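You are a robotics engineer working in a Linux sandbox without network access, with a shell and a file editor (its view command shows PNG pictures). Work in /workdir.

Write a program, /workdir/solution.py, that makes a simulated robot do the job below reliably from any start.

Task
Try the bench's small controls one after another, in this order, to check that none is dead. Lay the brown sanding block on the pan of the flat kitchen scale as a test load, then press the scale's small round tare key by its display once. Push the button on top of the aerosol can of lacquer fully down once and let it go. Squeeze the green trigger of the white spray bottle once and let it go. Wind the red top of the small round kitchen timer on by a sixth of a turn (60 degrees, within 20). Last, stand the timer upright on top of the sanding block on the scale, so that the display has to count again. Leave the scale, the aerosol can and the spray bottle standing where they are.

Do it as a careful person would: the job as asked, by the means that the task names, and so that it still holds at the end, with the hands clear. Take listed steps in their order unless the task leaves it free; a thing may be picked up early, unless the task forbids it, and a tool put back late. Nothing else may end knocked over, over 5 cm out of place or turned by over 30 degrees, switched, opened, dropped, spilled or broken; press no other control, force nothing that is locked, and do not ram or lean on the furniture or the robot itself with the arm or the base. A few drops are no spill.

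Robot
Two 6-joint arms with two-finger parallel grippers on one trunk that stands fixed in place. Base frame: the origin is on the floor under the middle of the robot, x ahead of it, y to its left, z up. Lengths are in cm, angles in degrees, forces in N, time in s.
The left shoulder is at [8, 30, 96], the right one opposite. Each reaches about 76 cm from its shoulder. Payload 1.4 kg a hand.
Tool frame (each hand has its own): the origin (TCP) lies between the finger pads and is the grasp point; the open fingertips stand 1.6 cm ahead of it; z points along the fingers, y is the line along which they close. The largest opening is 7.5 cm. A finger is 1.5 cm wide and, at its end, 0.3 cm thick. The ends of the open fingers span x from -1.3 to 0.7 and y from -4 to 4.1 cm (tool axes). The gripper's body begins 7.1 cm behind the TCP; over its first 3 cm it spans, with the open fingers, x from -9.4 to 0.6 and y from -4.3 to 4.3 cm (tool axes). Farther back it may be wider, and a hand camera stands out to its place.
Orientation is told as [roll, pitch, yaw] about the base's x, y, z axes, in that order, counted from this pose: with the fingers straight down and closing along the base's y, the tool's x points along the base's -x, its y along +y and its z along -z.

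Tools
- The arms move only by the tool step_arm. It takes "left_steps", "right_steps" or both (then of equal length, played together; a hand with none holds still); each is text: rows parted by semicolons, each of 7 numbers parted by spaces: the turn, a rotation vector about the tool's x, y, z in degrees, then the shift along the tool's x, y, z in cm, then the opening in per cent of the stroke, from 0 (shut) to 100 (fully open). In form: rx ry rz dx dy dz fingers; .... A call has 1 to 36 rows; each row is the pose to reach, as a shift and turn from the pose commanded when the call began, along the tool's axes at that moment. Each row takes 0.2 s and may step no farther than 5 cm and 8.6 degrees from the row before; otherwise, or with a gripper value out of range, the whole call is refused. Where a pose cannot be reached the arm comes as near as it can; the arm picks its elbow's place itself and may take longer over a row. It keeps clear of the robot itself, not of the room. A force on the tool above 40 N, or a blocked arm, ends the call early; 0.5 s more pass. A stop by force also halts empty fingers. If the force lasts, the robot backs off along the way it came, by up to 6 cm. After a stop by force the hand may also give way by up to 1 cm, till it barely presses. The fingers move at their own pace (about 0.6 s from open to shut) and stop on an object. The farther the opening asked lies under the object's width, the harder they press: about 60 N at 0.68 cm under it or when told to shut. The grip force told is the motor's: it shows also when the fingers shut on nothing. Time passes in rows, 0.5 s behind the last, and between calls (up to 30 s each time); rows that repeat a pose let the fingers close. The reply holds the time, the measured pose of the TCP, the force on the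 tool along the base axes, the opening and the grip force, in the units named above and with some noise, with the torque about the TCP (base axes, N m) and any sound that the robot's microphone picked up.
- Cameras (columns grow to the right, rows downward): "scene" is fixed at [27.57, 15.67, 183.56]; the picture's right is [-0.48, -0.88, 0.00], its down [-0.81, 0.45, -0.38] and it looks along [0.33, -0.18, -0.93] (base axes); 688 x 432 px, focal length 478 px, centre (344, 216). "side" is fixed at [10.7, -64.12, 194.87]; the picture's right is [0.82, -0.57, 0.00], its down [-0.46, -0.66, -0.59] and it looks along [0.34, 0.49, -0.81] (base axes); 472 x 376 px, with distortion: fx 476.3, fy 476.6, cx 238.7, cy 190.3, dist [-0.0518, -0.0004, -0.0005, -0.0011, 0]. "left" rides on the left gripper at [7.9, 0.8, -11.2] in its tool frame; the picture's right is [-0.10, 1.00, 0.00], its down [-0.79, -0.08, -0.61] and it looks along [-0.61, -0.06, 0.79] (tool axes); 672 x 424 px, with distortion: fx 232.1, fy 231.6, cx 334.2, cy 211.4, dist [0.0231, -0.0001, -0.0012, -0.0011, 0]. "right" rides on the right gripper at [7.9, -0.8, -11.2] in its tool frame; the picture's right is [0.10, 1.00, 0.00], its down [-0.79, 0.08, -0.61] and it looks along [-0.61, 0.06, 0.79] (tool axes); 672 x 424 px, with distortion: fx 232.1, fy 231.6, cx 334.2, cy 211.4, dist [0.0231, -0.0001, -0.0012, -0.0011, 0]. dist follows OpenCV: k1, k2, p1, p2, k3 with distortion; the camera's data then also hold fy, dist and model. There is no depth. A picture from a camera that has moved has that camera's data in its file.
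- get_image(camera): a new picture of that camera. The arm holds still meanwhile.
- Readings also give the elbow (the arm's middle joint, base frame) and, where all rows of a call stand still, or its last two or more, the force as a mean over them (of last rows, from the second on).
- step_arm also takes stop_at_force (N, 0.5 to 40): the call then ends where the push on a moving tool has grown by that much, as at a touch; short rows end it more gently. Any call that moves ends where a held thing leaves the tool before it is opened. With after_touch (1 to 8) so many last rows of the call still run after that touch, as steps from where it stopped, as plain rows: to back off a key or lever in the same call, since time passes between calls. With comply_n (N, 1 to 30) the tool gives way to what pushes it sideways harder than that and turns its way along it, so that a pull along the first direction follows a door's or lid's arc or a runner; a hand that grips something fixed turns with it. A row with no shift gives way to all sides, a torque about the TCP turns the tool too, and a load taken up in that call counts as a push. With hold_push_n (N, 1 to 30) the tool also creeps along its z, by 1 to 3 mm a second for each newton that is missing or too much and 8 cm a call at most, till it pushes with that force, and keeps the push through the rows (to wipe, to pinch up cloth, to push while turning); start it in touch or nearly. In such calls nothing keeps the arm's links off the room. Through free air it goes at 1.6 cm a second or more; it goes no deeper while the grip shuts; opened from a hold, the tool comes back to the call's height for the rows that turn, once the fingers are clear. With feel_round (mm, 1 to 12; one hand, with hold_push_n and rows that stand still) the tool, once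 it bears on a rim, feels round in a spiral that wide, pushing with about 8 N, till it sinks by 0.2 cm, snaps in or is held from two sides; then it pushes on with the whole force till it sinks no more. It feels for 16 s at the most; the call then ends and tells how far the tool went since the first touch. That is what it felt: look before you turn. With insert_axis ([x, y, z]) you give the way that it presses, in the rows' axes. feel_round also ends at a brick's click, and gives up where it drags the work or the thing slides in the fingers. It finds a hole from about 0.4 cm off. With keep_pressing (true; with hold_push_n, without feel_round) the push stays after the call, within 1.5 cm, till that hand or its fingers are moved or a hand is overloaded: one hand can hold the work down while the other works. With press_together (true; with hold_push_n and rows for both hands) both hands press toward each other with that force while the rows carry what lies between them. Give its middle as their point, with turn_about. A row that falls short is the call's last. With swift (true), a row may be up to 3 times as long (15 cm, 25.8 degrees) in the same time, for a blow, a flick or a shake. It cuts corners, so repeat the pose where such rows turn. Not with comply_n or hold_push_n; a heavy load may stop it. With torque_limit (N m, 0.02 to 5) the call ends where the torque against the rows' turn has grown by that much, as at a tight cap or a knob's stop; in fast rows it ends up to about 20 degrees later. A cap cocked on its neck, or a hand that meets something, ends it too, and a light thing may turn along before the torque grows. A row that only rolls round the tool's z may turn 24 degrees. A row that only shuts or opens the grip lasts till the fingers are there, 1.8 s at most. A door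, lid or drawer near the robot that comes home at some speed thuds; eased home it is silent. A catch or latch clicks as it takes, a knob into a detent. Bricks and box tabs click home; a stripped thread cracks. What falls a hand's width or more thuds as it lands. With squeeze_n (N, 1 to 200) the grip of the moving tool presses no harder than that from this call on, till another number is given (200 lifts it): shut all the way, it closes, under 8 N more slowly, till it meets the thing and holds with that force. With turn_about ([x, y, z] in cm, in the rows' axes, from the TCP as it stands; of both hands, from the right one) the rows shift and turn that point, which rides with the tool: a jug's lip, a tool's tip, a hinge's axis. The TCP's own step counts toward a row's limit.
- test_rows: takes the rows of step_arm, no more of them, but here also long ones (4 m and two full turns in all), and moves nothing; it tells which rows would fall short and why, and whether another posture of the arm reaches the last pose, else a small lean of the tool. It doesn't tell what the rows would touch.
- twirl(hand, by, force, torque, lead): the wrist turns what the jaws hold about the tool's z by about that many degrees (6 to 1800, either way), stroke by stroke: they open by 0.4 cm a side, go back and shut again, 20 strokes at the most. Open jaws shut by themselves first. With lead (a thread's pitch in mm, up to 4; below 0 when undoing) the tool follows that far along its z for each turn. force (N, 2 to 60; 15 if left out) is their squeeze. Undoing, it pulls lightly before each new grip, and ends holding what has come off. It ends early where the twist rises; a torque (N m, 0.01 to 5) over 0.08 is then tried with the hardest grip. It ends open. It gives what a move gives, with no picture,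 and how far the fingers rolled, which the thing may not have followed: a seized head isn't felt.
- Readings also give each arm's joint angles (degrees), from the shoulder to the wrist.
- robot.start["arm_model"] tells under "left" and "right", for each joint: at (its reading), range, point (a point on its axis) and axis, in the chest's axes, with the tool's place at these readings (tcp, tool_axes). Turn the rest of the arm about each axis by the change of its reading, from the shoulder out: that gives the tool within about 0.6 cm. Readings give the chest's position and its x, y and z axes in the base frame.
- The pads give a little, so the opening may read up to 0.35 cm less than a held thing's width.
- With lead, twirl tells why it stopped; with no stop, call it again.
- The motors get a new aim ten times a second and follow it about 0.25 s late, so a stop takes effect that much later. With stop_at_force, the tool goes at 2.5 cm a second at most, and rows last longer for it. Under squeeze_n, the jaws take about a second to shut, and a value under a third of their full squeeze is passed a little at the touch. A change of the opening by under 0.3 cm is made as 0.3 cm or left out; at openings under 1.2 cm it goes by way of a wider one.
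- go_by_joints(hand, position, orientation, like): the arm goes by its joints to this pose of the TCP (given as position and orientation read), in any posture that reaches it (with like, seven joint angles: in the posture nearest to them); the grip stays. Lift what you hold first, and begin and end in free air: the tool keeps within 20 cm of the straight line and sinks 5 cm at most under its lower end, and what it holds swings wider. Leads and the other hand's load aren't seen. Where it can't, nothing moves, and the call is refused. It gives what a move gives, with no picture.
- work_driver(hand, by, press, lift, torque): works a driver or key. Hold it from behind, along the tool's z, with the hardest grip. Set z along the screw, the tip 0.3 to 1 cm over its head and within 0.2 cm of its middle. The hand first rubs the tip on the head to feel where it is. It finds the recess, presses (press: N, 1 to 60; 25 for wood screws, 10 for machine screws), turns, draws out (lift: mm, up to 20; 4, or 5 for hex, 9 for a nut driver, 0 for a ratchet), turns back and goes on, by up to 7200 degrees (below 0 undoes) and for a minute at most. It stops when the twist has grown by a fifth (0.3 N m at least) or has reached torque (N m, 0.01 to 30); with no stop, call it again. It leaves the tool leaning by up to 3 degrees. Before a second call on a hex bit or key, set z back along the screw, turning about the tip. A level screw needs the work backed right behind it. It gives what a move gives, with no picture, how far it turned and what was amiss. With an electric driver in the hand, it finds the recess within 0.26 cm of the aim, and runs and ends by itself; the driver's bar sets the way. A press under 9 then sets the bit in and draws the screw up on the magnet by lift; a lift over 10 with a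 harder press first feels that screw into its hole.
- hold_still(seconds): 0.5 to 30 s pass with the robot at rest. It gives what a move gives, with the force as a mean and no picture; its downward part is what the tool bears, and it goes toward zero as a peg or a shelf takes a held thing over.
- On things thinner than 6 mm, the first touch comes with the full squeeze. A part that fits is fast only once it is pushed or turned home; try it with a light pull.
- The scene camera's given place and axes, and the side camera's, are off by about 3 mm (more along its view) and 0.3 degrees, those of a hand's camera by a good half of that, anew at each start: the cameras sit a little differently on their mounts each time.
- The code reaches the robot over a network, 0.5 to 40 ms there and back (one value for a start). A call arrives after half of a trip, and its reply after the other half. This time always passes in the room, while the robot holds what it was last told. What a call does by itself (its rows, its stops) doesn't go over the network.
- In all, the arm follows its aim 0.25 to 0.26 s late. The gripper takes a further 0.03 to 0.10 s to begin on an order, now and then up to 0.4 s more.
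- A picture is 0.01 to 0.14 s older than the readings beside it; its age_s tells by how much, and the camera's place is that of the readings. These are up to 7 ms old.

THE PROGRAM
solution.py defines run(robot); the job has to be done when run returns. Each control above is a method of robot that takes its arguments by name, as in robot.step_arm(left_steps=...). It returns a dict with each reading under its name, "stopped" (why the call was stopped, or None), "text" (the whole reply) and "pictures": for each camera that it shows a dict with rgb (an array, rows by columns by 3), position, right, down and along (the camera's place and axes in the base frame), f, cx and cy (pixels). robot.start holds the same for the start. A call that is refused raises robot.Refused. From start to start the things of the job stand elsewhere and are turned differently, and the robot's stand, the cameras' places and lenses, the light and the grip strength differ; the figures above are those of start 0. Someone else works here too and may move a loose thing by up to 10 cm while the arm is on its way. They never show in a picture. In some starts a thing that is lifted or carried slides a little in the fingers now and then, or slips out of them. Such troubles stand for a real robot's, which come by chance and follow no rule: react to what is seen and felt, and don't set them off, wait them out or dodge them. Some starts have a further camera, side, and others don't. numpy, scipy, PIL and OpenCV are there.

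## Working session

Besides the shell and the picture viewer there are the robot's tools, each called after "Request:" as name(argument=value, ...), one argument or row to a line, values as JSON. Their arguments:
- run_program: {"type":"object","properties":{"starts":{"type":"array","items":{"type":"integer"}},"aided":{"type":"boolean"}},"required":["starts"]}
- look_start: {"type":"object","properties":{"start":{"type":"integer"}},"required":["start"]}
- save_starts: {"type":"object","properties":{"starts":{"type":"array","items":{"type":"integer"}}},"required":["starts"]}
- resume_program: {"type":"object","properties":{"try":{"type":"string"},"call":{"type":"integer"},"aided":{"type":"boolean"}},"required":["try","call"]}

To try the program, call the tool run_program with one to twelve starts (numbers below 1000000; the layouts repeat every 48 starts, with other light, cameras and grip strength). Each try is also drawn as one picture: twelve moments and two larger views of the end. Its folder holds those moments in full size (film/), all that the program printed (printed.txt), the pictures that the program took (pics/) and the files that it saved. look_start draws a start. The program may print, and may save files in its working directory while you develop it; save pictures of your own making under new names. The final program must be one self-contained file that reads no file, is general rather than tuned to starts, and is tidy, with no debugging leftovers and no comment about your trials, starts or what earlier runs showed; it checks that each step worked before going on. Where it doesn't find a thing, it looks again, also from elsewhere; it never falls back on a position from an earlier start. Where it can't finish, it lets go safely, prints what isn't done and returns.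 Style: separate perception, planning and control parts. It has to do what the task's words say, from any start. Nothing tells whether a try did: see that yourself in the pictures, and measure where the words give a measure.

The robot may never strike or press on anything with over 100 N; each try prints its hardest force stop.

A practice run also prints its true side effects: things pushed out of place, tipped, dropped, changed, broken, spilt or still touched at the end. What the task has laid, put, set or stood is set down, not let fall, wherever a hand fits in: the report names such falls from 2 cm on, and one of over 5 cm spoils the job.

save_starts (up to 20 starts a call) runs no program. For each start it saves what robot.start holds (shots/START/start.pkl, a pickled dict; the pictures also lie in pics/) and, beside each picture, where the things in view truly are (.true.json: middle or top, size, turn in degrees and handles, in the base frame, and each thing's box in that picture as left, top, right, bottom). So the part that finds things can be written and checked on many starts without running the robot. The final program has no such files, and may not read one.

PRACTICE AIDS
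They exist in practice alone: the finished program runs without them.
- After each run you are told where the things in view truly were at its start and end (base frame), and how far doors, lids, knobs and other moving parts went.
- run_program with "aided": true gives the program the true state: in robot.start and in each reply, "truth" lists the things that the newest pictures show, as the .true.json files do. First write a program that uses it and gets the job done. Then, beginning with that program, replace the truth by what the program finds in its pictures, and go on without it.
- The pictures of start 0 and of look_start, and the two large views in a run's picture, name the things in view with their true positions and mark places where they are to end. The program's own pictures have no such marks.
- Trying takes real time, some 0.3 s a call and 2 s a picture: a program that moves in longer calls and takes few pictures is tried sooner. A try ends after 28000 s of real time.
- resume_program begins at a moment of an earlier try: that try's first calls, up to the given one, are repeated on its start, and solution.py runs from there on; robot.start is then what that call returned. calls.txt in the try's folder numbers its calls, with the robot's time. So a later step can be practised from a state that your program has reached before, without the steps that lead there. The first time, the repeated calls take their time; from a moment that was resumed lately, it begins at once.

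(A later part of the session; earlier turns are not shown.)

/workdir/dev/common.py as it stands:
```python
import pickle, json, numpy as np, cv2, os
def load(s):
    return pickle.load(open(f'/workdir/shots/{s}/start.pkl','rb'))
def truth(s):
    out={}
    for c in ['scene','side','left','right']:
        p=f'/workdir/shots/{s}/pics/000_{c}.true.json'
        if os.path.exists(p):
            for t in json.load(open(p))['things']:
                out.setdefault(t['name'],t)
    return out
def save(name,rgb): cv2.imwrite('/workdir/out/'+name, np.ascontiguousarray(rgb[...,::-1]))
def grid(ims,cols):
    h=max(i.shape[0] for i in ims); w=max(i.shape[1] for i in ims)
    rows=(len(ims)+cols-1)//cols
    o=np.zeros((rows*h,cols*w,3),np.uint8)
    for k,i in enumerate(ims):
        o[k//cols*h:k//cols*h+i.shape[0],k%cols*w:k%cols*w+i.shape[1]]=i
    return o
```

View /workdir/out/g0.png

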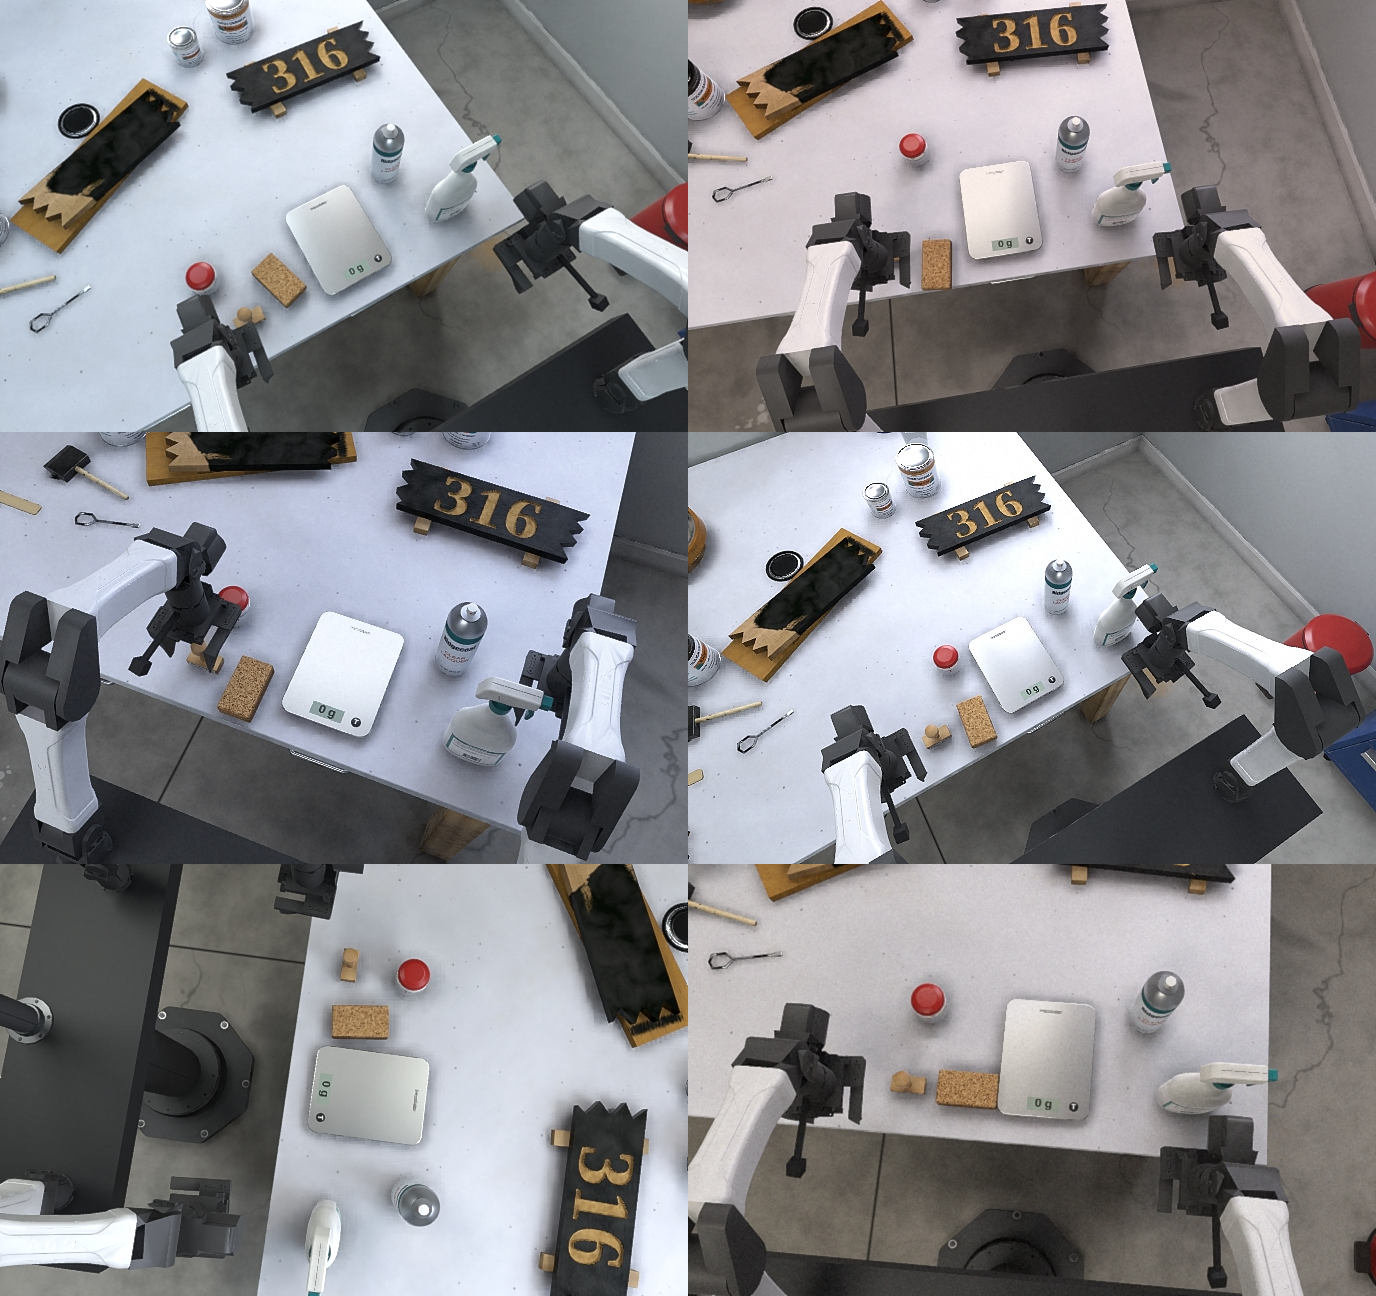

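View /workdir/out/s0.png

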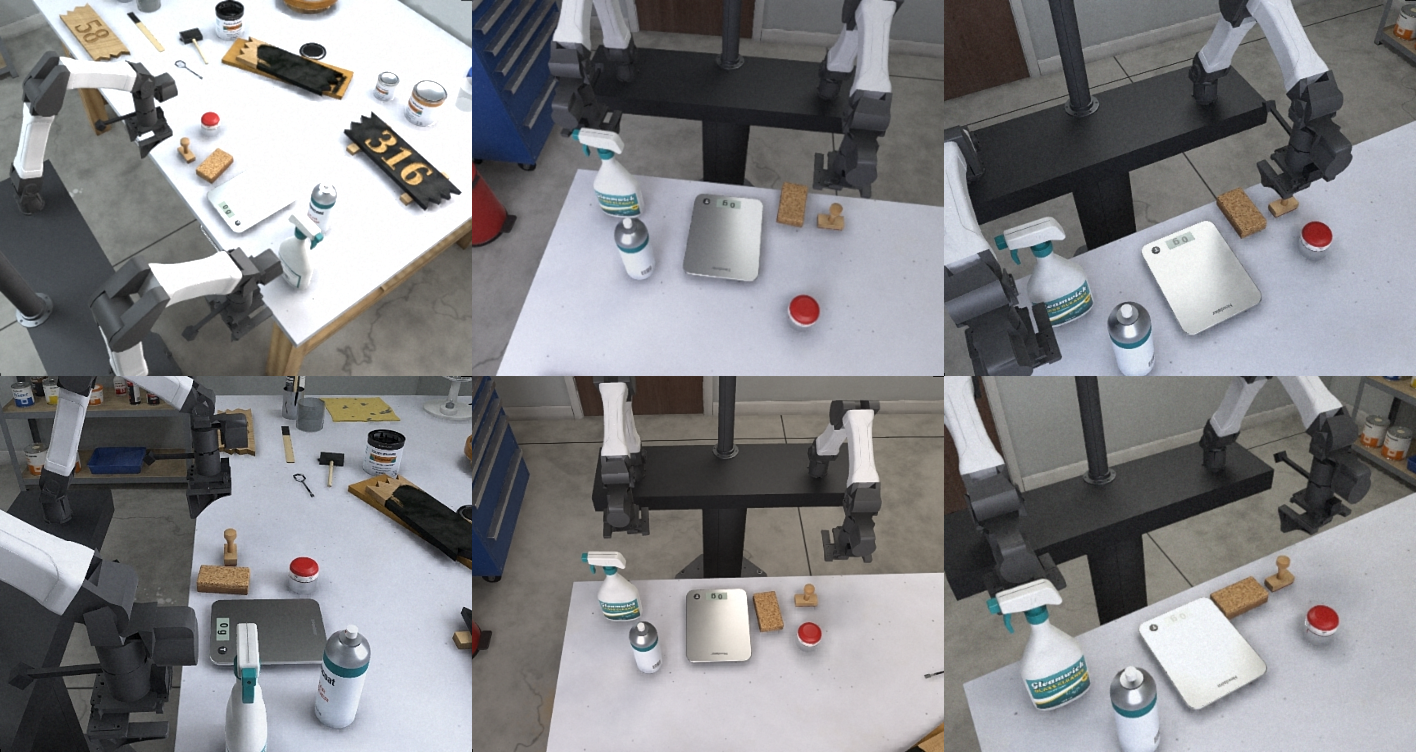

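```bash
cd /workdir/dev; cat >> common.py <<'E'
def proj(p,P):
    P=np.atleast_2d(np.asarray(P,float))-p['position']
    x=P@p['right']/(P@p['along']); y=P@p['down']/(P@p['along'])
    if 'dist' in p:
        k1,k2,p1,p2,k3=p['dist']; r2=x*x+y*y; g=1+k1*r2+k2*r2**2+k3*r2**3
        x,y=x*g+2*p1*x*y+p2*(r2+2*x*x), y*g+p1*(r2+2*y*y)+2*p2*x*y
    return np.stack([p['f']*x+p['cx'],p.get('fy',p['f'])*y+p['cy']],-1)
def crop(p,P,half_cm,size=330):
    uv=proj(p,P)[0]; d=(np.asarray(P)-p['position'])@p['along']; h=half_cm*p['f']/d
    s=size/(2*h)
    M=np.array([[s,0,size/2-s*uv[0]],[0,s,size/2-s*uv[1]]])
    return cv2.warpAffine(p['rgb'],M,(size,size),flags=cv2.INTER_CUBIC)
E
python3 -c "
from common import *
ims=[]
for s in [1,2,3,5,8,10,12,14,19,20,22,23]:
    d=load(s); t=truth(s)
    ims.append(crop(d['pictures']['side'],np.array(t['spray bottle trigger']['centre'])+[0,3,-3],11))
save('z.png',grid(ims,4))
"
```

```text
(no output)
```

View /workdir/out/z.png

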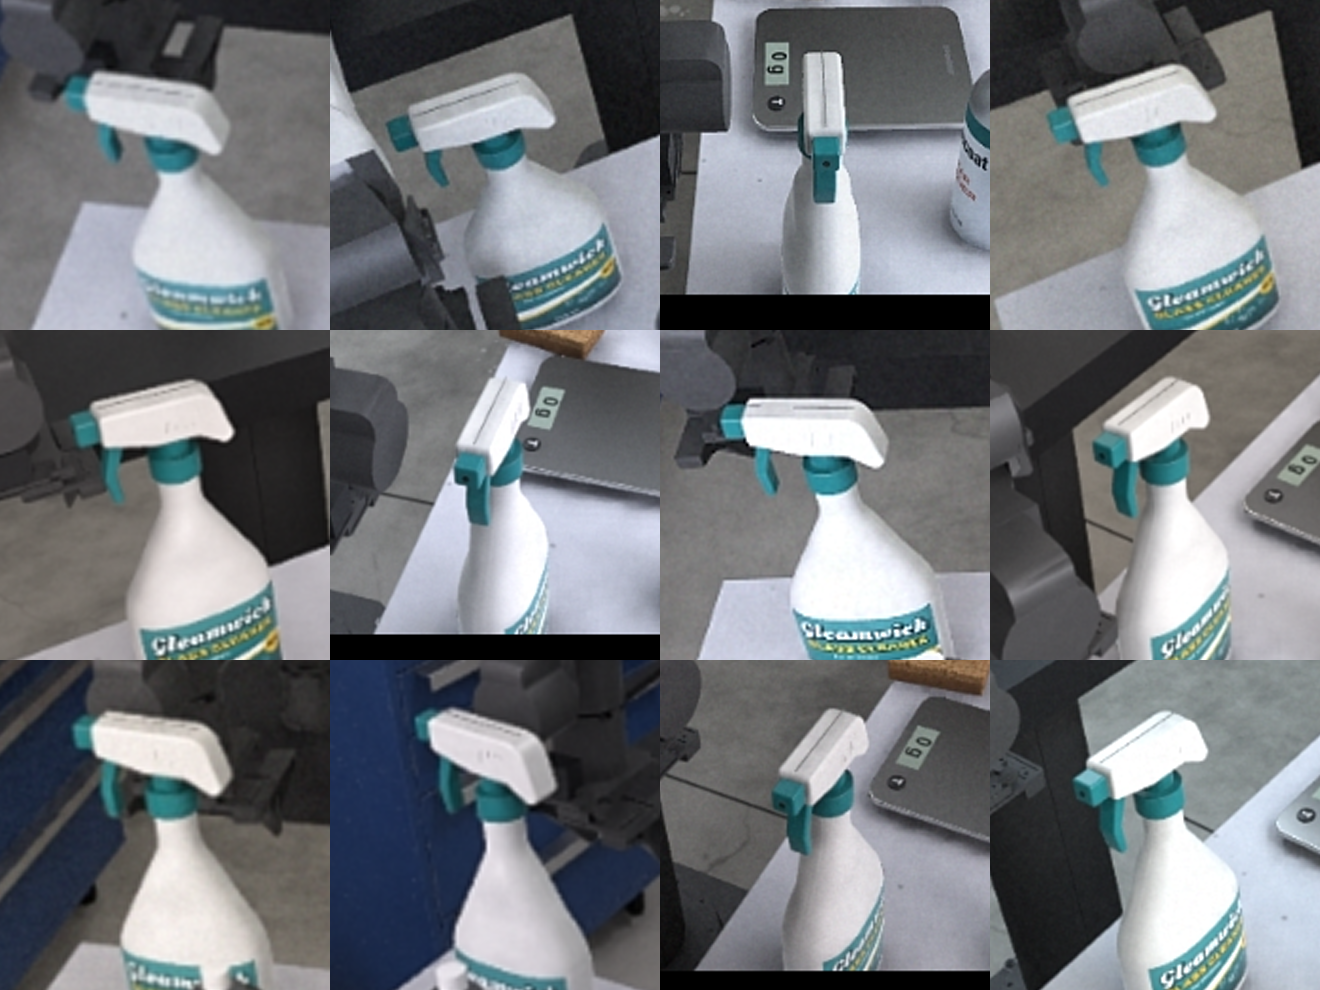

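View /workdir/out/g12.png

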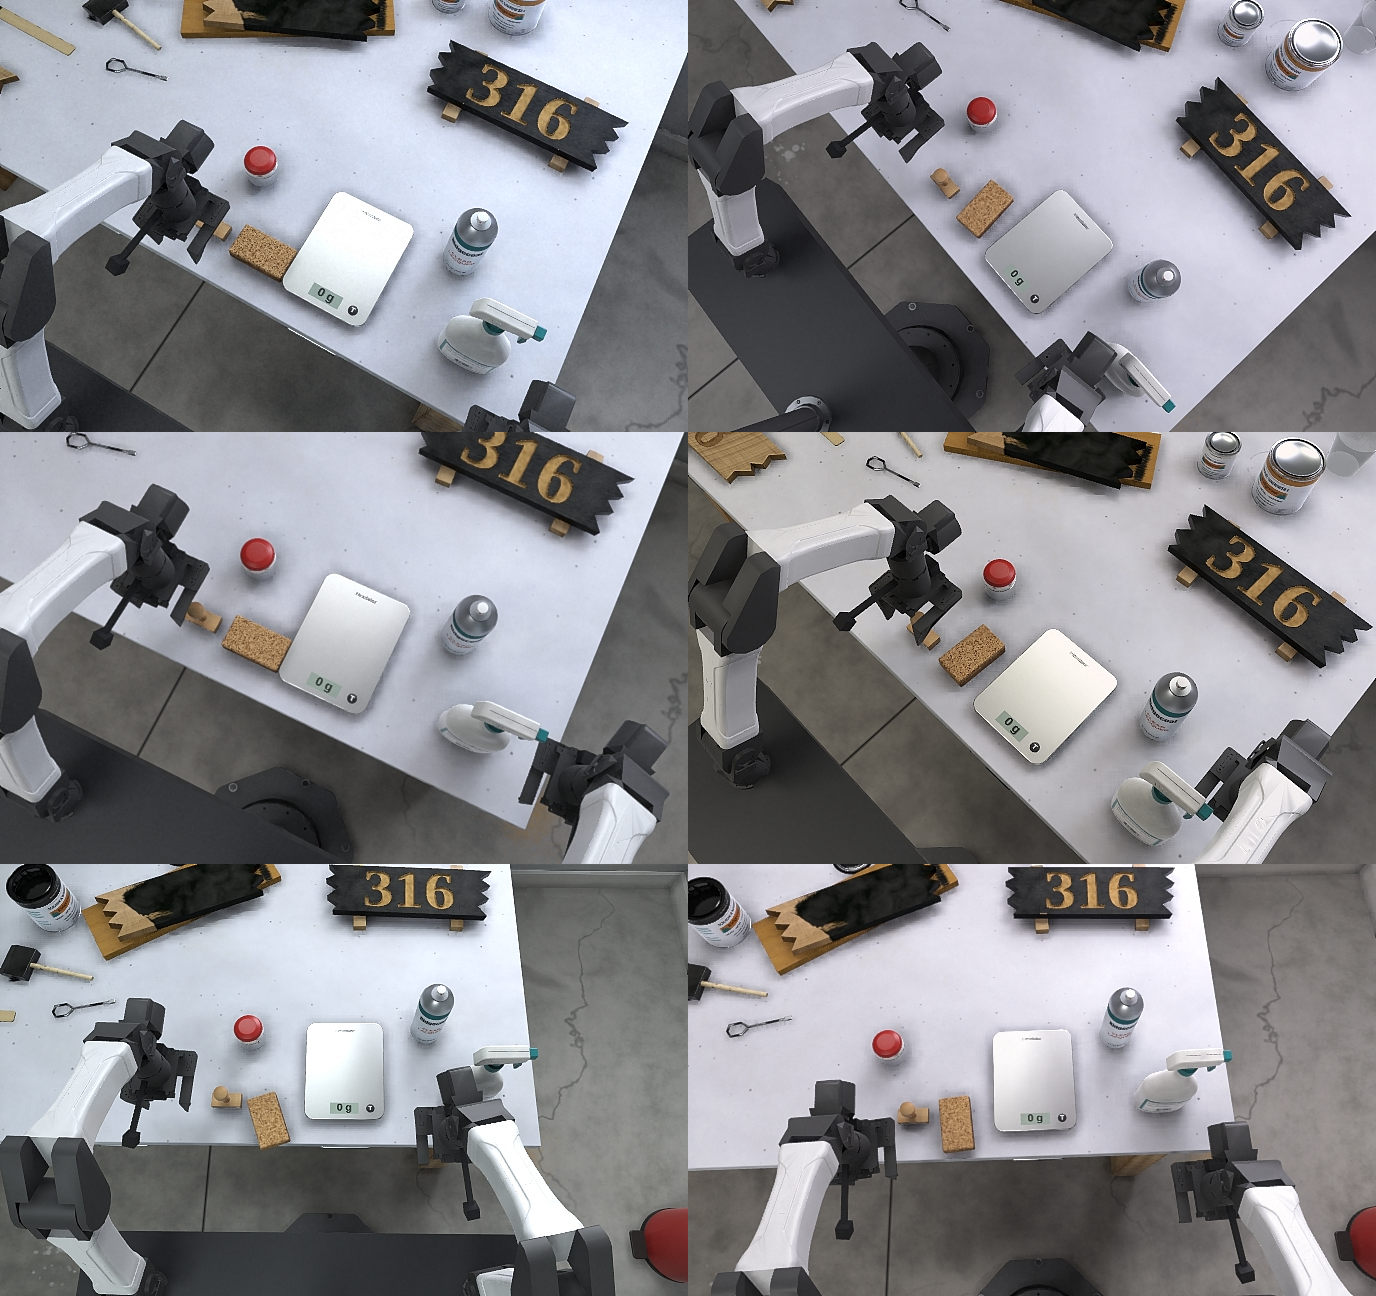

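```bash
cd /workdir; cat > dev/kin.py <<'E'
import numpy as np
from scipy.spatial.transform import Rotation as Rot
R0=np.diag([-1.,1,-1])
def rpy2R(o): return Rot.from_euler('xyz',o,degrees=True).as_matrix()@R0
def R2rpy(R): return Rot.from_matrix(R@R0).as_euler('xyz',degrees=True)
def rv(v): return Rot.from_rotvec(np.asarray(v,float),degrees=True).as_matrix()
def tov(R): return Rot.from_matrix(R).as_rotvec(degrees=True)
def tool(az,tilt,roll=0): return rv([0,0,az])@rv([0,-tilt,0])@R0@rv([0,0,roll])
class Kin:
    def __init__(s,start,hand):
        m=start['arm_model'][hand]; s.idx=[0,1,3,4,5,6]
        C=np.array(start['chest axes']).T; c=np.array(start['chest position'])
        s.q0=np.array(m['at'])[s.idx]; s.rng=np.array(m['range'])[s.idx]
        s.pt=np.array(m['point'])[s.idx]@C.T+c; s.ax=np.array(m['axis'])[s.idx]@C.T
        s.ax/=np.linalg.norm(s.ax,axis=1)[:,None]
        s.tcp=C@np.array(m['tcp'])+c; s.R=Rot.from_matrix(C@np.array(m['tool_axes']).T).as_matrix()
    def fk(s,q):
        R=np.eye(3); t=np.zeros(3); pts=[]; axs=[]
        for i in range(6):
            pts.append(R@s.pt[i]+t); axs.append(R@s.ax[i])
            r=rv(s.ax[i]*(q[i]-s.q0[i])); t=R@(s.pt[i]-r@s.pt[i])+t; R=R@r
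        return R@s.tcp+t,R@s.R,np.array(pts),np.array(axs)
    def ik(s,p,R,q):
        q=np.array(q,float)
        for it in range(60):
            pp,RR,pts,axs=s.fk(q)
            e=np.r_[p-pp,np.radians(tov(R@RR.T))*20]
            if np.linalg.norm(e)<1e-3: break
            J=np.c_[np.cross(axs,pp-pts),axs*20].T
            dq=np.degrees(np.linalg.solve(J.T@J+np.eye(6)*.3,J.T@e))
            q=np.clip(q+dq*min(1,20/np.abs(dq).max()),s.rng[:,0],s.rng[:,1])
        return q,np.linalg.norm(e)
E
cat > dev/explib.py <<'E'
import pickle
class Rec:
    def __init__(s,robot):
        s.r=robot; s.log=[('start',{},robot.start)]; s.last=dict(robot.start)
        s.cmd={h:(np.array(s.last[h+'_position']),rpy2R(s.last[h+'_orientation'])) for h in('left','right')}
        s.grip={'left':100,'right':100}
    def call(s,name,**kw):
        try: o=getattr(s.r,name)(**kw)
        except s.r.Refused as e:
            print('REFUSED',name,e); return None
        s.log.append((name,kw,o)); s.last.update({k:v for k,v in o.items() if k!='pictures'}); return o
    def pose(s,h): return np.array(s.last[h+'_position']),rpy2R(s.last[h+'_orientation'])
    def move(s,h,p,R=None,grip=None,step=3,ang=6,hold=1,show=True,**kw):
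        p0,Ra=s.cmd[h]; p=np.array(p,float); R=Ra if R is None else R
        if grip is not None: s.grip[h]=grip
        d=Ra.T@(p-p0); w=tov(Ra.T@R)
        n=int(max(1,np.ceil(np.linalg.norm(d)/step),np.ceil(np.linalg.norm(w)/ang)))
        if n+hold>36:
            s.move(h,(p+p0)/2,Ra@rv(w/2),None,step,ang,0,False,**kw); return s.move(h,p,R,None,step,ang,hold,show,**kw)
        rows=[np.r_[w*k/n,d*k/n,s.grip[h]] for k in list(range(1,n+1))+[n]*hold]
        o=s.call('step_arm',**{h+'_steps':';'.join(' '.join('%.3f'%x for x in r) for r in rows)},**kw)
        s.cmd[h]=(p,R)
        if show: s.show(h,o)
        return o
    def show(s,h,o):
        pm,Rm=s.pose(h); p,R=s.cmd[h]
        print(h,'t',o['time_s'],'cmd',p.round(2),'err',(pm-p).round(2),tov(Rm@R.T).round(1),'F',o[h+'_ft_force'],'T',o[h+'_ft_torque'],'open',o[h+'_opening'],o[h+'_grip_force'],'q',o[h+'_joint angles'],o['stopped'])
    def pic(s,*cams):
        for c in cams: o=s.call('get_image',camera=c)
        return o
    def dump(s): pickle.dump(s.log,open('log.pkl','wb'))
def T(o,name):
    for t in o['truth']['things'] if isinstance(o['truth'],dict) else o['truth']:
        if t['name']==name: return t
E
cat > dev/e1.py <<'E'
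def run(robot):
    r=Rec(robot)
    print(robot.start.keys()); print(robot.start.get('truth'))
    print([a for a in dir(robot)])
    o=r.move('left',[39.8,30,100]); print(o['text']); print(o.keys(), o['pictures'].keys())
    o=r.move('right',[30.6,-30,105])
    o=r.pic('left'); print(o['text']); print(o.keys())
    r.move('left',[48,20,100],tool(-15,10)); r.pic('left')
    r.move('left',[53,17,92],tool(0,20)); r.pic('left','scene','side')
    r.move('left',[58,27,97],tool(0,20)); r.pic('left')
    r.move('left',[62,30,92],tool(0,30)); r.pic('left','side')
    r.move('left',[55,5,100],tool(-30,30)); r.pic('left')
    r.move('left',[50,-3,90],tool(-30,30)); r.pic('left','side','scene')
    o=r.call('test_rows',left_steps='0 0 0 0 0 10 100; 0 0 0 -30 0 0 100'); print(o)
    r.move('left',[40,20,105],tool(-10,10))
    r.move('right',[42,-27,103],tool(0,70)); r.pic('right','side','scene')
    r.move('right',[46,-27,102],tool(0,90)); r.pic('right','side','scene')
    o=r.call('hold_still',seconds=1); print(o['text'])
    r.dump()
E
cat dev/kin.py dev/explib.py dev/e1.py > solution.py
```

```text
(no output)
```

Request:
run_program(
  starts=[0],
  aided=true,
)

```text
start 0: the program ran to its end; ended at 23 s after 31 calls; force stops 0; side effects: none; picture: runs/004_start0/film.png
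truly, at the start (base frame, cm): sanding block middle [57.6, 15.8, 81.5], turned 18.0 degrees; kitchen scale pan top [61.8, 0.0, 81.8], turned -90.0 degrees; kitchen scale tare button middle [51.4, -5.5, 81.9], slid to -0.0 (shut 0.0, open 0.2); lacquer spray button middle [70.0, -18.0, 99.2], slid to -0.0 (shut 0.0, open 0.3); spray bottle trigger middle [55.0, -29.9, 102.5], turned to -0.0 degrees (shut 0.0, open 20.0); dial middle [65.3, 30.0, 84.8], turned to 0.0 degrees (shut 0.0, open 355.0); kitchen timer middle [65.3, 30.0, 81.7], turned -104.0 degrees; rubber stamp middle [53.0, 25.0, 83.9], turned -90.0 degrees; spray bottle middle [55.0, -26.3, 93.5], turned 90.0 degrees; kitchen scale middle [60.0, 0.0, 80.9], turned -90.0 degrees; middle table drawer middle [66.1, 50.0, 70.1], slid to 0.0 (shut 0.0, open 32.0); lacquer spray can middle [70.0, -18.0, 89.0], turned -90.0 degrees; right table drawer middle [66.1, -0.5, 70.1], slid to 0.0 (shut 0.0, open 32.0)
truly, at the end (base frame, cm): sanding block middle [57.6, 15.8, 81.5], turned 18.0 degrees; kitchen scale pan top [61.8, 0.0, 81.8], turned -90.0 degrees; kitchen scale tare button middle [51.4, -5.5, 81.9], slid to -0.0 (shut 0.0, open 0.2); lacquer spray button middle [70.0, -18.0, 99.2], slid to -0.0 (shut 0.0, open 0.3); spray bottle trigger middle [55.0, -29.9, 102.5], turned to -0.0 degrees (shut 0.0, open 20.0); dial middle [65.3, 30.0, 84.8], turned to 0.0 degrees (shut 0.0, open 355.0); kitchen timer middle [65.3, 30.0, 81.7], turned -104.0 degrees; spray bottle middle [55.0, -26.3, 93.5], turned 90.0 degrees; rubber stamp middle [53.0, 25.0, 83.9], turned -90.0 degrees; lacquer spray can middle [70.0, -18.0, 89.0], turned -90.0 degrees; kitchen scale middle [60.0, 0.0, 80.9], turned -90.0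 degrees
truly, parts that move: kitchen scale tare button slides from 0 (shut) to 2 (open) mm: -0 at the start, -0 to -0 on the way, -0 at the end; lacquer spray button slides from 0 (shut) to 3 (open) mm: -0 at the start, -0 to -0 on the way, -0 at the end; spray bottle trigger turns from 0 (shut) to 20 (open) degrees: -0 at the start, -0 to -0 on the way, -0 at the end; dial turns from 0 (shut) to 355 (open) degrees: 0 at the start, 0 to 0 on the way, 0 at the end; middle table drawer slides from 0 (shut) to 320 (open) mm: 0 at the start, 0 to 0 on the way, 0 at the end; right table drawer slides from 0 (shut) to 320 (open) mm: 0 at the start, 0 to 0 on the way, 0 at the end
re': [55.0, -29.9, 102.5], 'handles': [[55.0, -30.6, 102.0]], 'moves': 'turns', 'axis': [1.0, 0.0, 0.0], 'pivot': [55.0, -29.5, 104.8], 'now': -0.0, 'shut_open': [0.0, 20.0]}, {'name': 'dial', 'centre': [65.3, 30.0, 84.8], 'moves': 'turns', 'axis': [0.0, 0.0, -1.0], 'pivot': [65.3, 30.0, 83.9], 'now': 0.0, 'shut_open': [0.0, 355.0]}, {'name': 'kitchen timer', 'centre': [65.3, 30.0, 81.7], 'size': [6.2, 6.2, 3.4], 'yaw': -104.0, 'tilt': 0, 'foot_top_z': [80.0, 83.4]}, {'name': 'kitchen scale', 'centre': [60.0, 0.0, 80.9], 'size': [17.0, 22.0, 1.8], 'yaw': -90.0, 'tilt': 0, 'foot_top_z': [80.0, 81.8]}, {'name': 'spray bottle', 'centre': [55.0, -26.3, 93.5], 'size': [11.1, 5.8, 27.0], 'yaw': 90.0, 'tilt': 0, 'foot_top_z': [80.0, 107.0]}, {'name': 'right table drawer', 'centre': [66.1, -0.5, 70.1], 'handles': [[44.9, -0.5, 71.5]], 'moves': 'slides', 'axis': [-1.0, 0.0, 0.0], 'now': 0.0, 'shut_open': [0.0, 32.0]}, {'name': 'lacquer spray can', 'centre': [70.0, -18.0, 89.0], 'size': [6.6, 6.6, 18.0], 'yaw': -90.0, 'tilt': 0, 'foot_top_z': [80.0, 98.0]}, {'name': 'rubber stamp', 'centre': [53.0, 25.0, 83.9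], 'size': [6.2, 3.0, 7.8], 'yaw': -90.0, 'tilt': 0, 'foot_top_z': [80.0, 87.8]}], 'pictures': {}}
left t 16.6 cmd [ 40.  20. 105.] err [-0.97 -1.32 -1.65] [0.4 0.4 0.8] F [1.4, 0.9, -1.8] T [0.03, -0.05, 0.03] open 7.49 0.1 q [18.6, 20.1, 0.0, 67.6, 83.0, 91.8, 9.2] None
right t 19.7 cmd [ 42. -27. 103.] err [ 0.07  0.13 -1.66] [0.2 0.2 0.2] F [-0.8, -1.1, 1.4] T [0.05, 0.06, 0.01] open 7.49 0.2 q [7.9, -25.2, 0.0, 142.9, -7.4, 97.1, 2.9] None
right t 21.3 cmd [ 46. -27. 102.] err [-0.06  0.13 -1.4 ] [ 0.3 -0.4 -0. ] F [-0.3, 2.0, 3.8] T [0.04, 0.1, 0.0] open 7.49 0.0 q [7.6, -9.5, 0.0, 156.2, -57.0, 97.7, 0.3] None
time_s: 22.9
left_position: [39.04, 18.68, 103.39]
left_orientation: [0.3, -9.5, -9.3]
left_ft_force: [0.2, -0.3, -1.5]
left_mean force: [0.01, -0.44, -1.33]
left_ft_torque: [0.03, -0.05, 0.06]
left_opening: 7.49
left_grip_force: 0.1
left_joint angles: [18.6, 20.1, 0.0, 67.5, 83.0, 91.8, 9.2]
left_elbow: [16.51, 26.51, 120.8]
right_position: [45.93, -26.88, 100.58]
right_orientation: [138.2, -89.6, -138.3]
right_ft_force: [-0.7, 0.8, 2.9]
right_mean force: [-0.62, 0.81, 2.41]
right_ft_torque: [0.02, 0.05, 0.01]
right_opening: 7.49
right_grip_force: 0.1
right_joint angles: [7.6, -9.5, 0.0, 156.2, -57.0, 97.7, 0.3]
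right_elbow: [3.61, -30.29, 121.99]
chest position: [-0.01, -0.01, 96.01]
chest axes: [[1.0, 0.0, 0.0], [0.0, 1.0, 0.0], [0.0, 0.0, 1.0]]
```

```bash
cd /workdir; ls -R runs/004_start0 | head -50; cut -c1-300 runs/004_start0/printed.txt | head -70; cat runs/004_start0/calls.txt | cut -c1-150 | head -8
```

```text
runs/004_start0:
calls.txt
film
film.png
log.pkl
pics
printed.txt
solution.py

runs/004_start0/film:
00_0s.png
01_5s.png
02_5s.png
03_7s.png
04_12s.png
05_14s.png
06_14s.png
07_20s.png
08_20s.png
09_21s.png
10_21s.png
11_23s.png

runs/004_start0/pics:
000_left.json
000_left.png
000_right.json
000_right.png
000_scene.json
000_scene.png
000_side.json
000_side.png
003_left.json
003_left.png
006_left.json
006_left.png
008_left.json
008_left.png
009_scene.json
009_scene.png
010_side.json
010_side.png
012_left.json
012_left.png
014_left.json
014_left.png
015_side.json
015_side.png
018_left.json
018_left.png
dict_keys(['stopped', 'text', 'time_s', 'left_position', 'left_orientation', 'left_ft_force', 'left_ft_torque', 'left_opening', 'left_grip_force', 'left_joint angles', 'left_elbow', 'right_position', 'right_orientation', 'right_ft_force', 'right_ft_torque', 'right_opening', 'right_grip_force', 'righ
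[{'name': 'sanding block', 'centre': [57.6, 15.8, 81.5], 'size': [11.0, 6.2, 3.0], 'yaw': 18.0, 'tilt': 0, 'foot_top_z': [80.0, 83.0]}, {'name': 'kitchen scale pan', 'top': [61.8, 0.0, 81.8], 'size': [14.6, 14.0], 'yaw': -90.0}, {'name': 'kitchen scale tare button', 'centre': [51.4, -5.5, 81.9], 'ha
['Refused', '__class__', '__delattr__', '__dict__', '__dir__', '__doc__', '__eq__', '__firstlineno__', '__format__', '__ge__', '__getattr__', '__getattribute__', '__getstate__', '__gt__', '__hash__', '__init__', '__init_subclass__', '__le__', '__lt__', '__module__', '__ne__', '__new__', '__reduce__'
left t 1.6 cmd [ 39.8  30.  100. ] err [-0.23  0.1  -0.21] [ 0.   0.5 -0. ] F [3.6, 0.0, 0.6] T [-0.02, -0.05, 0.05] open 7.49 0.1 q [-0.3, 24.9, 0.0, 70.0, 85.2, 89.7, -0.3] None
time_s: 1.6
left_position: [39.57, 30.1, 99.79]
left_orientation: [-0.3, 0.1, 0.0]
left_ft_force: [3.6, 0.0, 0.6]
left_ft_torque: [-0.02, -0.05, 0.05]
left_opening: 7.49
left_grip_force: 0.1
left_joint angles: [-0.3, 24.9, 0.0, 70.0, 85.2, 89.7, -0.3]
left_elbow: [19.1, 30.09, 119.91]
right_position: [30.58, -29.8, 88.41]
right_orientation: [0.4, -0.1, 0.5]
right_ft_force: [-0.1, 0.3, 0.0]
right_ft_torque: [0.02, 0.0, 0.02]
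right_opening: 7.49
right_grip_force: 0.1
right_joint angles: [0.2, 8.0, 0.0, 118.3, 53.6, 89.6, -0.3]
right_elbow: [11.73, -29.99, 122.11]
left joints allow a turn about the tool's z of: [120.0, -120.0]
chest position: [-0.01, -0.01, 96.01]
chest axes: [[1.0, 0.0, 0.0], [0.0, 1.0, 0.0], [0.0, 0.0, 1.0]]
dict_keys(['stopped', 'text', 'time_s', 'left_position', 'left_orientation', 'left_ft_force', 'left_ft_torque', 'left_opening', 'left_grip_force', 'left_joint angles', 'left_elbow', 'right_position', 'right_orientation', 'right_ft_force', 'right_ft_torque', 'right_opening', 'right_grip_force', 'righ
right t 3.3 cmd [ 30.6 -30.  105. ] err [-0.13  0.1  -1.62] [ 0.  -0.2 -0.1] F [-5.7, 1.2, -5.1] T [-0.02, -0.05, -0.03] open 7.49 0.0 q [0.0, 4.4, 0.0, 87.7, 87.6, 89.6, -0.4] None
taken
dict_keys(['stopped', 'text', 'taken', 'truth', 'pictures'])
left t 5.0 cmd [ 48.  20. 100.] err [0.29 0.34 0.35] [-0.5 -1.3  0.5] F [-7.0, 0.9, -4.3] T [-0.05, -0.16, 0.04] open 7.49 0.0 q [12.9, 41.1, 0.0, 42.1, 85.5, 89.5, -1.6] None
left t 6.5 cmd [53. 17. 92.] err [0.31 0.   0.55] [-0.5 -0.5 -0.4] F [2.1, -0.1, 1.4] T [0.0, 0.03, -0.05] open 7.49 0.0 q [15.7, 42.0, 0.0, 59.5, 58.6, 94.9, 14.6] None
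left t 8.1 cmd [58. 27. 97.] err [-0.35 -1.32 -0.04] [ 0.  -1.6  0.1] F [-7.8, 0.5, -1.5] T [0.03, -0.07, 0.04] open 7.49 0.0 q [5.0, 57.9, 0.0, 20.2, 80.4, 91.9, 4.8] None
left t 9.5 cmd [62. 30. 92.] err [-0.94 -1.31 -1.87] [ 0.1  2.1 -0.1] F [14.0, -0.6, 2.0] T [-0.02, 0.09, 0.0] open 7.49 0.0 q [1.5, 51.1, 0.0, 50.7, 50.3, 90.8, 1.3] None
left t 12.0 cmd [ 55.   5. 100.] err [-0.57 -0.66 -0.73] [-0.2 -0.3  1.1] F [-1.0, 0.7, -2.1] T [0.03, 0.01, 0.09] open 7.49 0.1 q [27.8, 57.5, 0.0, 17.7, 74.3, 89.4, -0.9] None
left t 13.8 cmd [50. -3. 90.] err [-0.35 -0.8  -1.71] [0.2 0.4 0.5] F [9.8, -7.4, 1.2] T [0.01, 0.08, -0.03] open 7.49 0.0 q [38.4, 49.7, 0.0, 58.0, 43.2, 94.4, 7.8] None
{'stopped': None, 'text': 'left hand would fall short: row 2 (row 2: the arm is stretched; short by 30.0 cm and 0.0 degrees; no clear posture reaches the last pose from here)', 'left hand would fall short': 'row 2 (row 2: the arm is stretched; short by 30.0 cm and 0.0 degrees; no clear posture reach
left t 16.6 cmd [ 40.  20. 105.] err [-0.97 -1.32 -1.65] [0.4 0.4 0.8] F [1.4, 0.9, -1.8] T [0.03, -0.05, 0.03] open 7.49 0.1 q [18.6, 20.1, 0.0, 67.6, 83.0, 91.8, 9.2] None
right t 19.7 cmd [ 42. -27. 103.] err [ 0.07  0.13 -1.66] [0.2 0.2 0.2] F [-0.8, -1.1, 1.4] T [0.05, 0.06, 0.01] open 7.49 0.2 q [7.9, -25.2, 0.0, 142.9, -7.4, 97.1, 2.9] None
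right t 21.3 cmd [ 46. -27. 102.] err [-0.06  0.13 -1.4 ] [ 0.3 -0.4 -0. ] F [-0.3, 2.0, 3.8] T [0.04, 0.1, 0.0] open 7.49 0.0 q [7.6, -9.5, 0.0, 156.2, -57.0, 97.7, 0.3] None
time_s: 22.9
left_position: [39.04, 18.68, 103.39]
left_orientation: [0.3, -9.5, -9.3]
left_ft_force: [0.2, -0.3, -1.5]
left_mean force: [0.01, -0.44, -1.33]
left_ft_torque: [0.03, -0.05, 0.06]
left_opening: 7.49
left_grip_force: 0.1
left_joint angles: [18.6, 20.1, 0.0, 67.5, 83.0, 91.8, 9.2]
left_elbow: [16.51, 26.51, 120.8]
right_position: [45.93, -26.88, 100.58]
right_orientation: [138.2, -89.6, -138.3]
right_ft_force: [-0.7, 0.8, 2.9]
right_mean force: [-0.62, 0.81, 2.41]
right_ft_torque: [0.02, 0.05, 0.01]
right_opening: 7.49
right_grip_force: 0.1
right_joint angles: [7.6, -9.5, 0.0, 156.2, -57.0, 97.7, 0.3]
right_elbow: [3.61, -30.29, 121.99]
chest position: [-0.01, -0.01, 96.01]
chest axes: [[1.0, 0.0, 0.0], [0.0, 1.0, 0.0], [0.0, 0.0, 1.0]]
1 1.6 s step_arm
2 3.3 s step_arm
3 3.3 s get_image
4 5.0 s step_arm
5 5.0 s get_image
6 6.5 s step_arm
7 6.5 s get_image
8 6.6 s get_image
```

```bash
cd /workdir/dev; cat >> common.py <<'E'
import glob
def runlog(n):
    return pickle.load(open(glob.glob(f'/workdir/runs/{n:03d}_*/log.pkl')[0],'rb'))
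def pics(log,cams=None):
    out=[]
    for i,(name,kw,o) in enumerate(log):
        for c,p in (o or {}).get('pictures',{}).items():
            if cams is None or c in cams: out.append((i,c,p))
    return out
E
python3 -c "
from common import *
L=runlog(4)
P=pics(L[1:],['left','right'])
print([(i,c) for i,c,p in P])
save('z.png',grid([p['rgb'] for i,c,p in P[1:]],2))
"
```

```text
[(2, 'left'), (4, 'left'), (6, 'left'), (10, 'left'), (12, 'left'), (15, 'left'), (17, 'left'), (23, 'right'), (27, 'right')]
```

View /workdir/out/z.png

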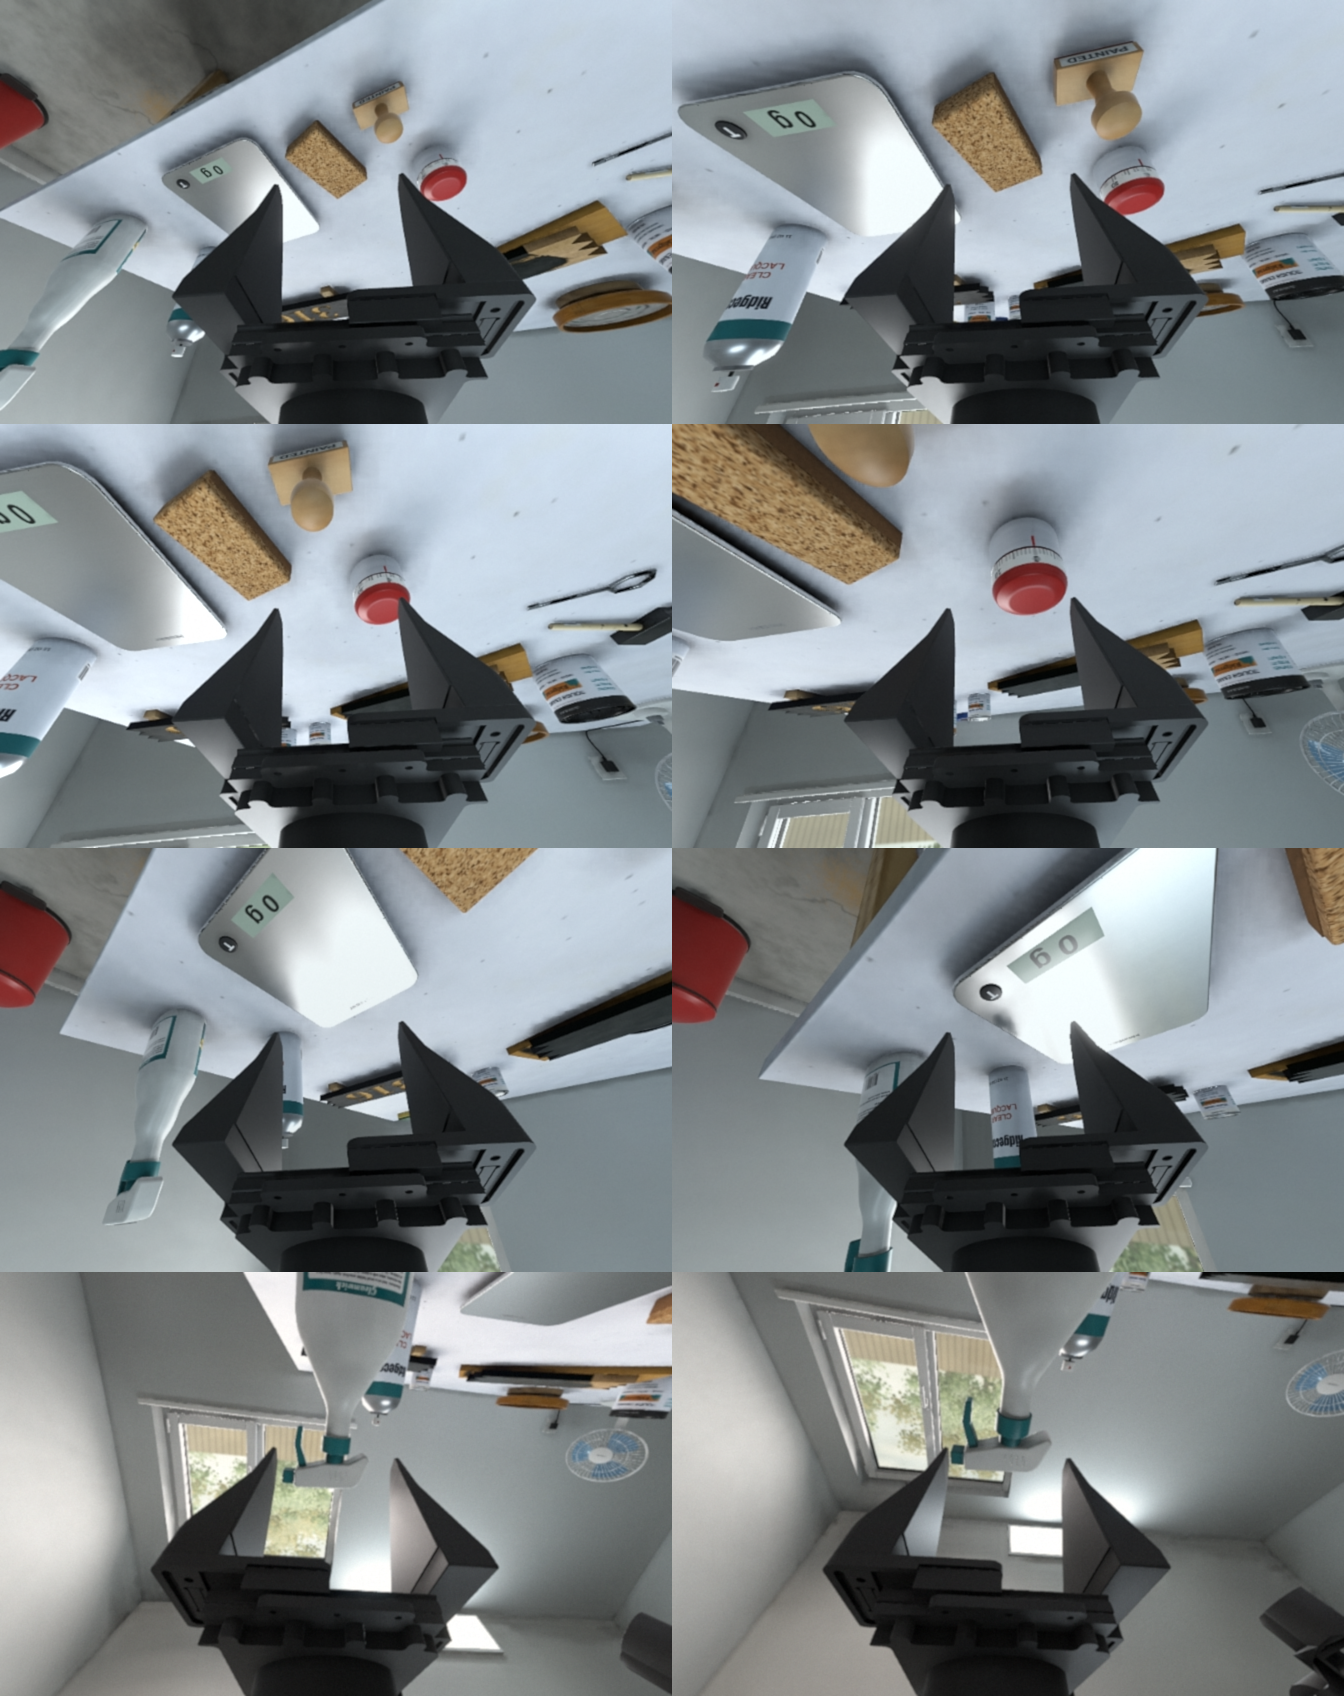

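```bash
cd /workdir/dev; cat >> common.py <<'E'
def poly(im,p,P,col=(255,0,255),S=1):
    P=np.asarray(P,float)
    if ((P-p['position'])@p['along']).min()<1: return
    Q=np.concatenate([np.linspace(P[i],P[(i+1)%len(P)],6) for i in range(len(P))])
    uv=(proj(p,Q)+.5)*S-.5
    if np.abs(uv).max()<5000: cv2.polylines(im,[(uv*16).astype(np.int32)],True,col,1,cv2.LINE_AA,4)
def rect(c,sx,sy,yaw,z):
    a=np.radians(yaw); u=np.array([np.cos(a),np.sin(a),0]); v=np.array([-np.sin(a),np.cos(a),0]); c=np.array([c[0],c[1],z])
    return np.array([c+u*sx/2*i+v*sy/2*j for i,j in[(1,1),(-1,1),(-1,-1),(1,-1)]])
def circ(c,r,z): 
    a=np.linspace(0,2*np.pi,24,endpoint=False); return np.c_[c[0]+r*np.cos(a),c[1]+r*np.sin(a),a*0+z]
def overlay(p,t,S=1):
    im=cv2.resize(p['rgb'],None,fx=S,fy=S,interpolation=cv2.INTER_CUBIC)
    for n in['sanding block','kitchen scale']:
        x=t[n]; poly(im,p,rect(x['centre'],*x['size'][:2],x['yaw'],x['foot_top_z'][1]),S=S)
    poly(im,p,circ(t['kitchen scale tare button']['centre'],.9,82.1),S=S)
    poly(im,p,circ(t['dial']['centre'],3,85.7),S=S); poly(im,p,circ(t['dial']['centre'],3,80),S=S)
    poly(im,p,circ(t['lacquer spray button']['centre'],.7,99.9),S=S); poly(im,p,circ(t['lacquer spray button']['centre'],3.3,80),S=S)
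    tr=t['spray bottle trigger']; poly(im,p,[tr['pivot'],tr['handles'][0],tr['centre']],S=S)
    return im
E
python3 -c "
from common import *
L=runlog(4); t=truth(0)
P=pics(L[1:],['left','right'])
save('z.png',grid([overlay(P[k][2],t) for k in (1,2,4,5,7,8)],2))
P=pics(L[1:],['side','scene'])
print([(i,c) for i,c,p in P])
def up(p,P,h): return crop(p,P,h,450)
save('z2.png',grid([up(p,np.array(L[i+1-1][2].get('left_position',[55,15,90]))*0+c0,22) for (i,c,p),c0 in zip([P[k] for k in (0,1,2,3,7,8)],[[53,17,100],[53,17,100],[58,30,100],[48,0,98],[38,-27,102],[38,-27,102]])],3))
"
```

```text
[(7, 'scene'), (8, 'side'), (13, 'side'), (18, 'side'), (19, 'scene'), (24, 'side'), (25, 'scene'), (28, 'side'), (29, 'scene')]
```

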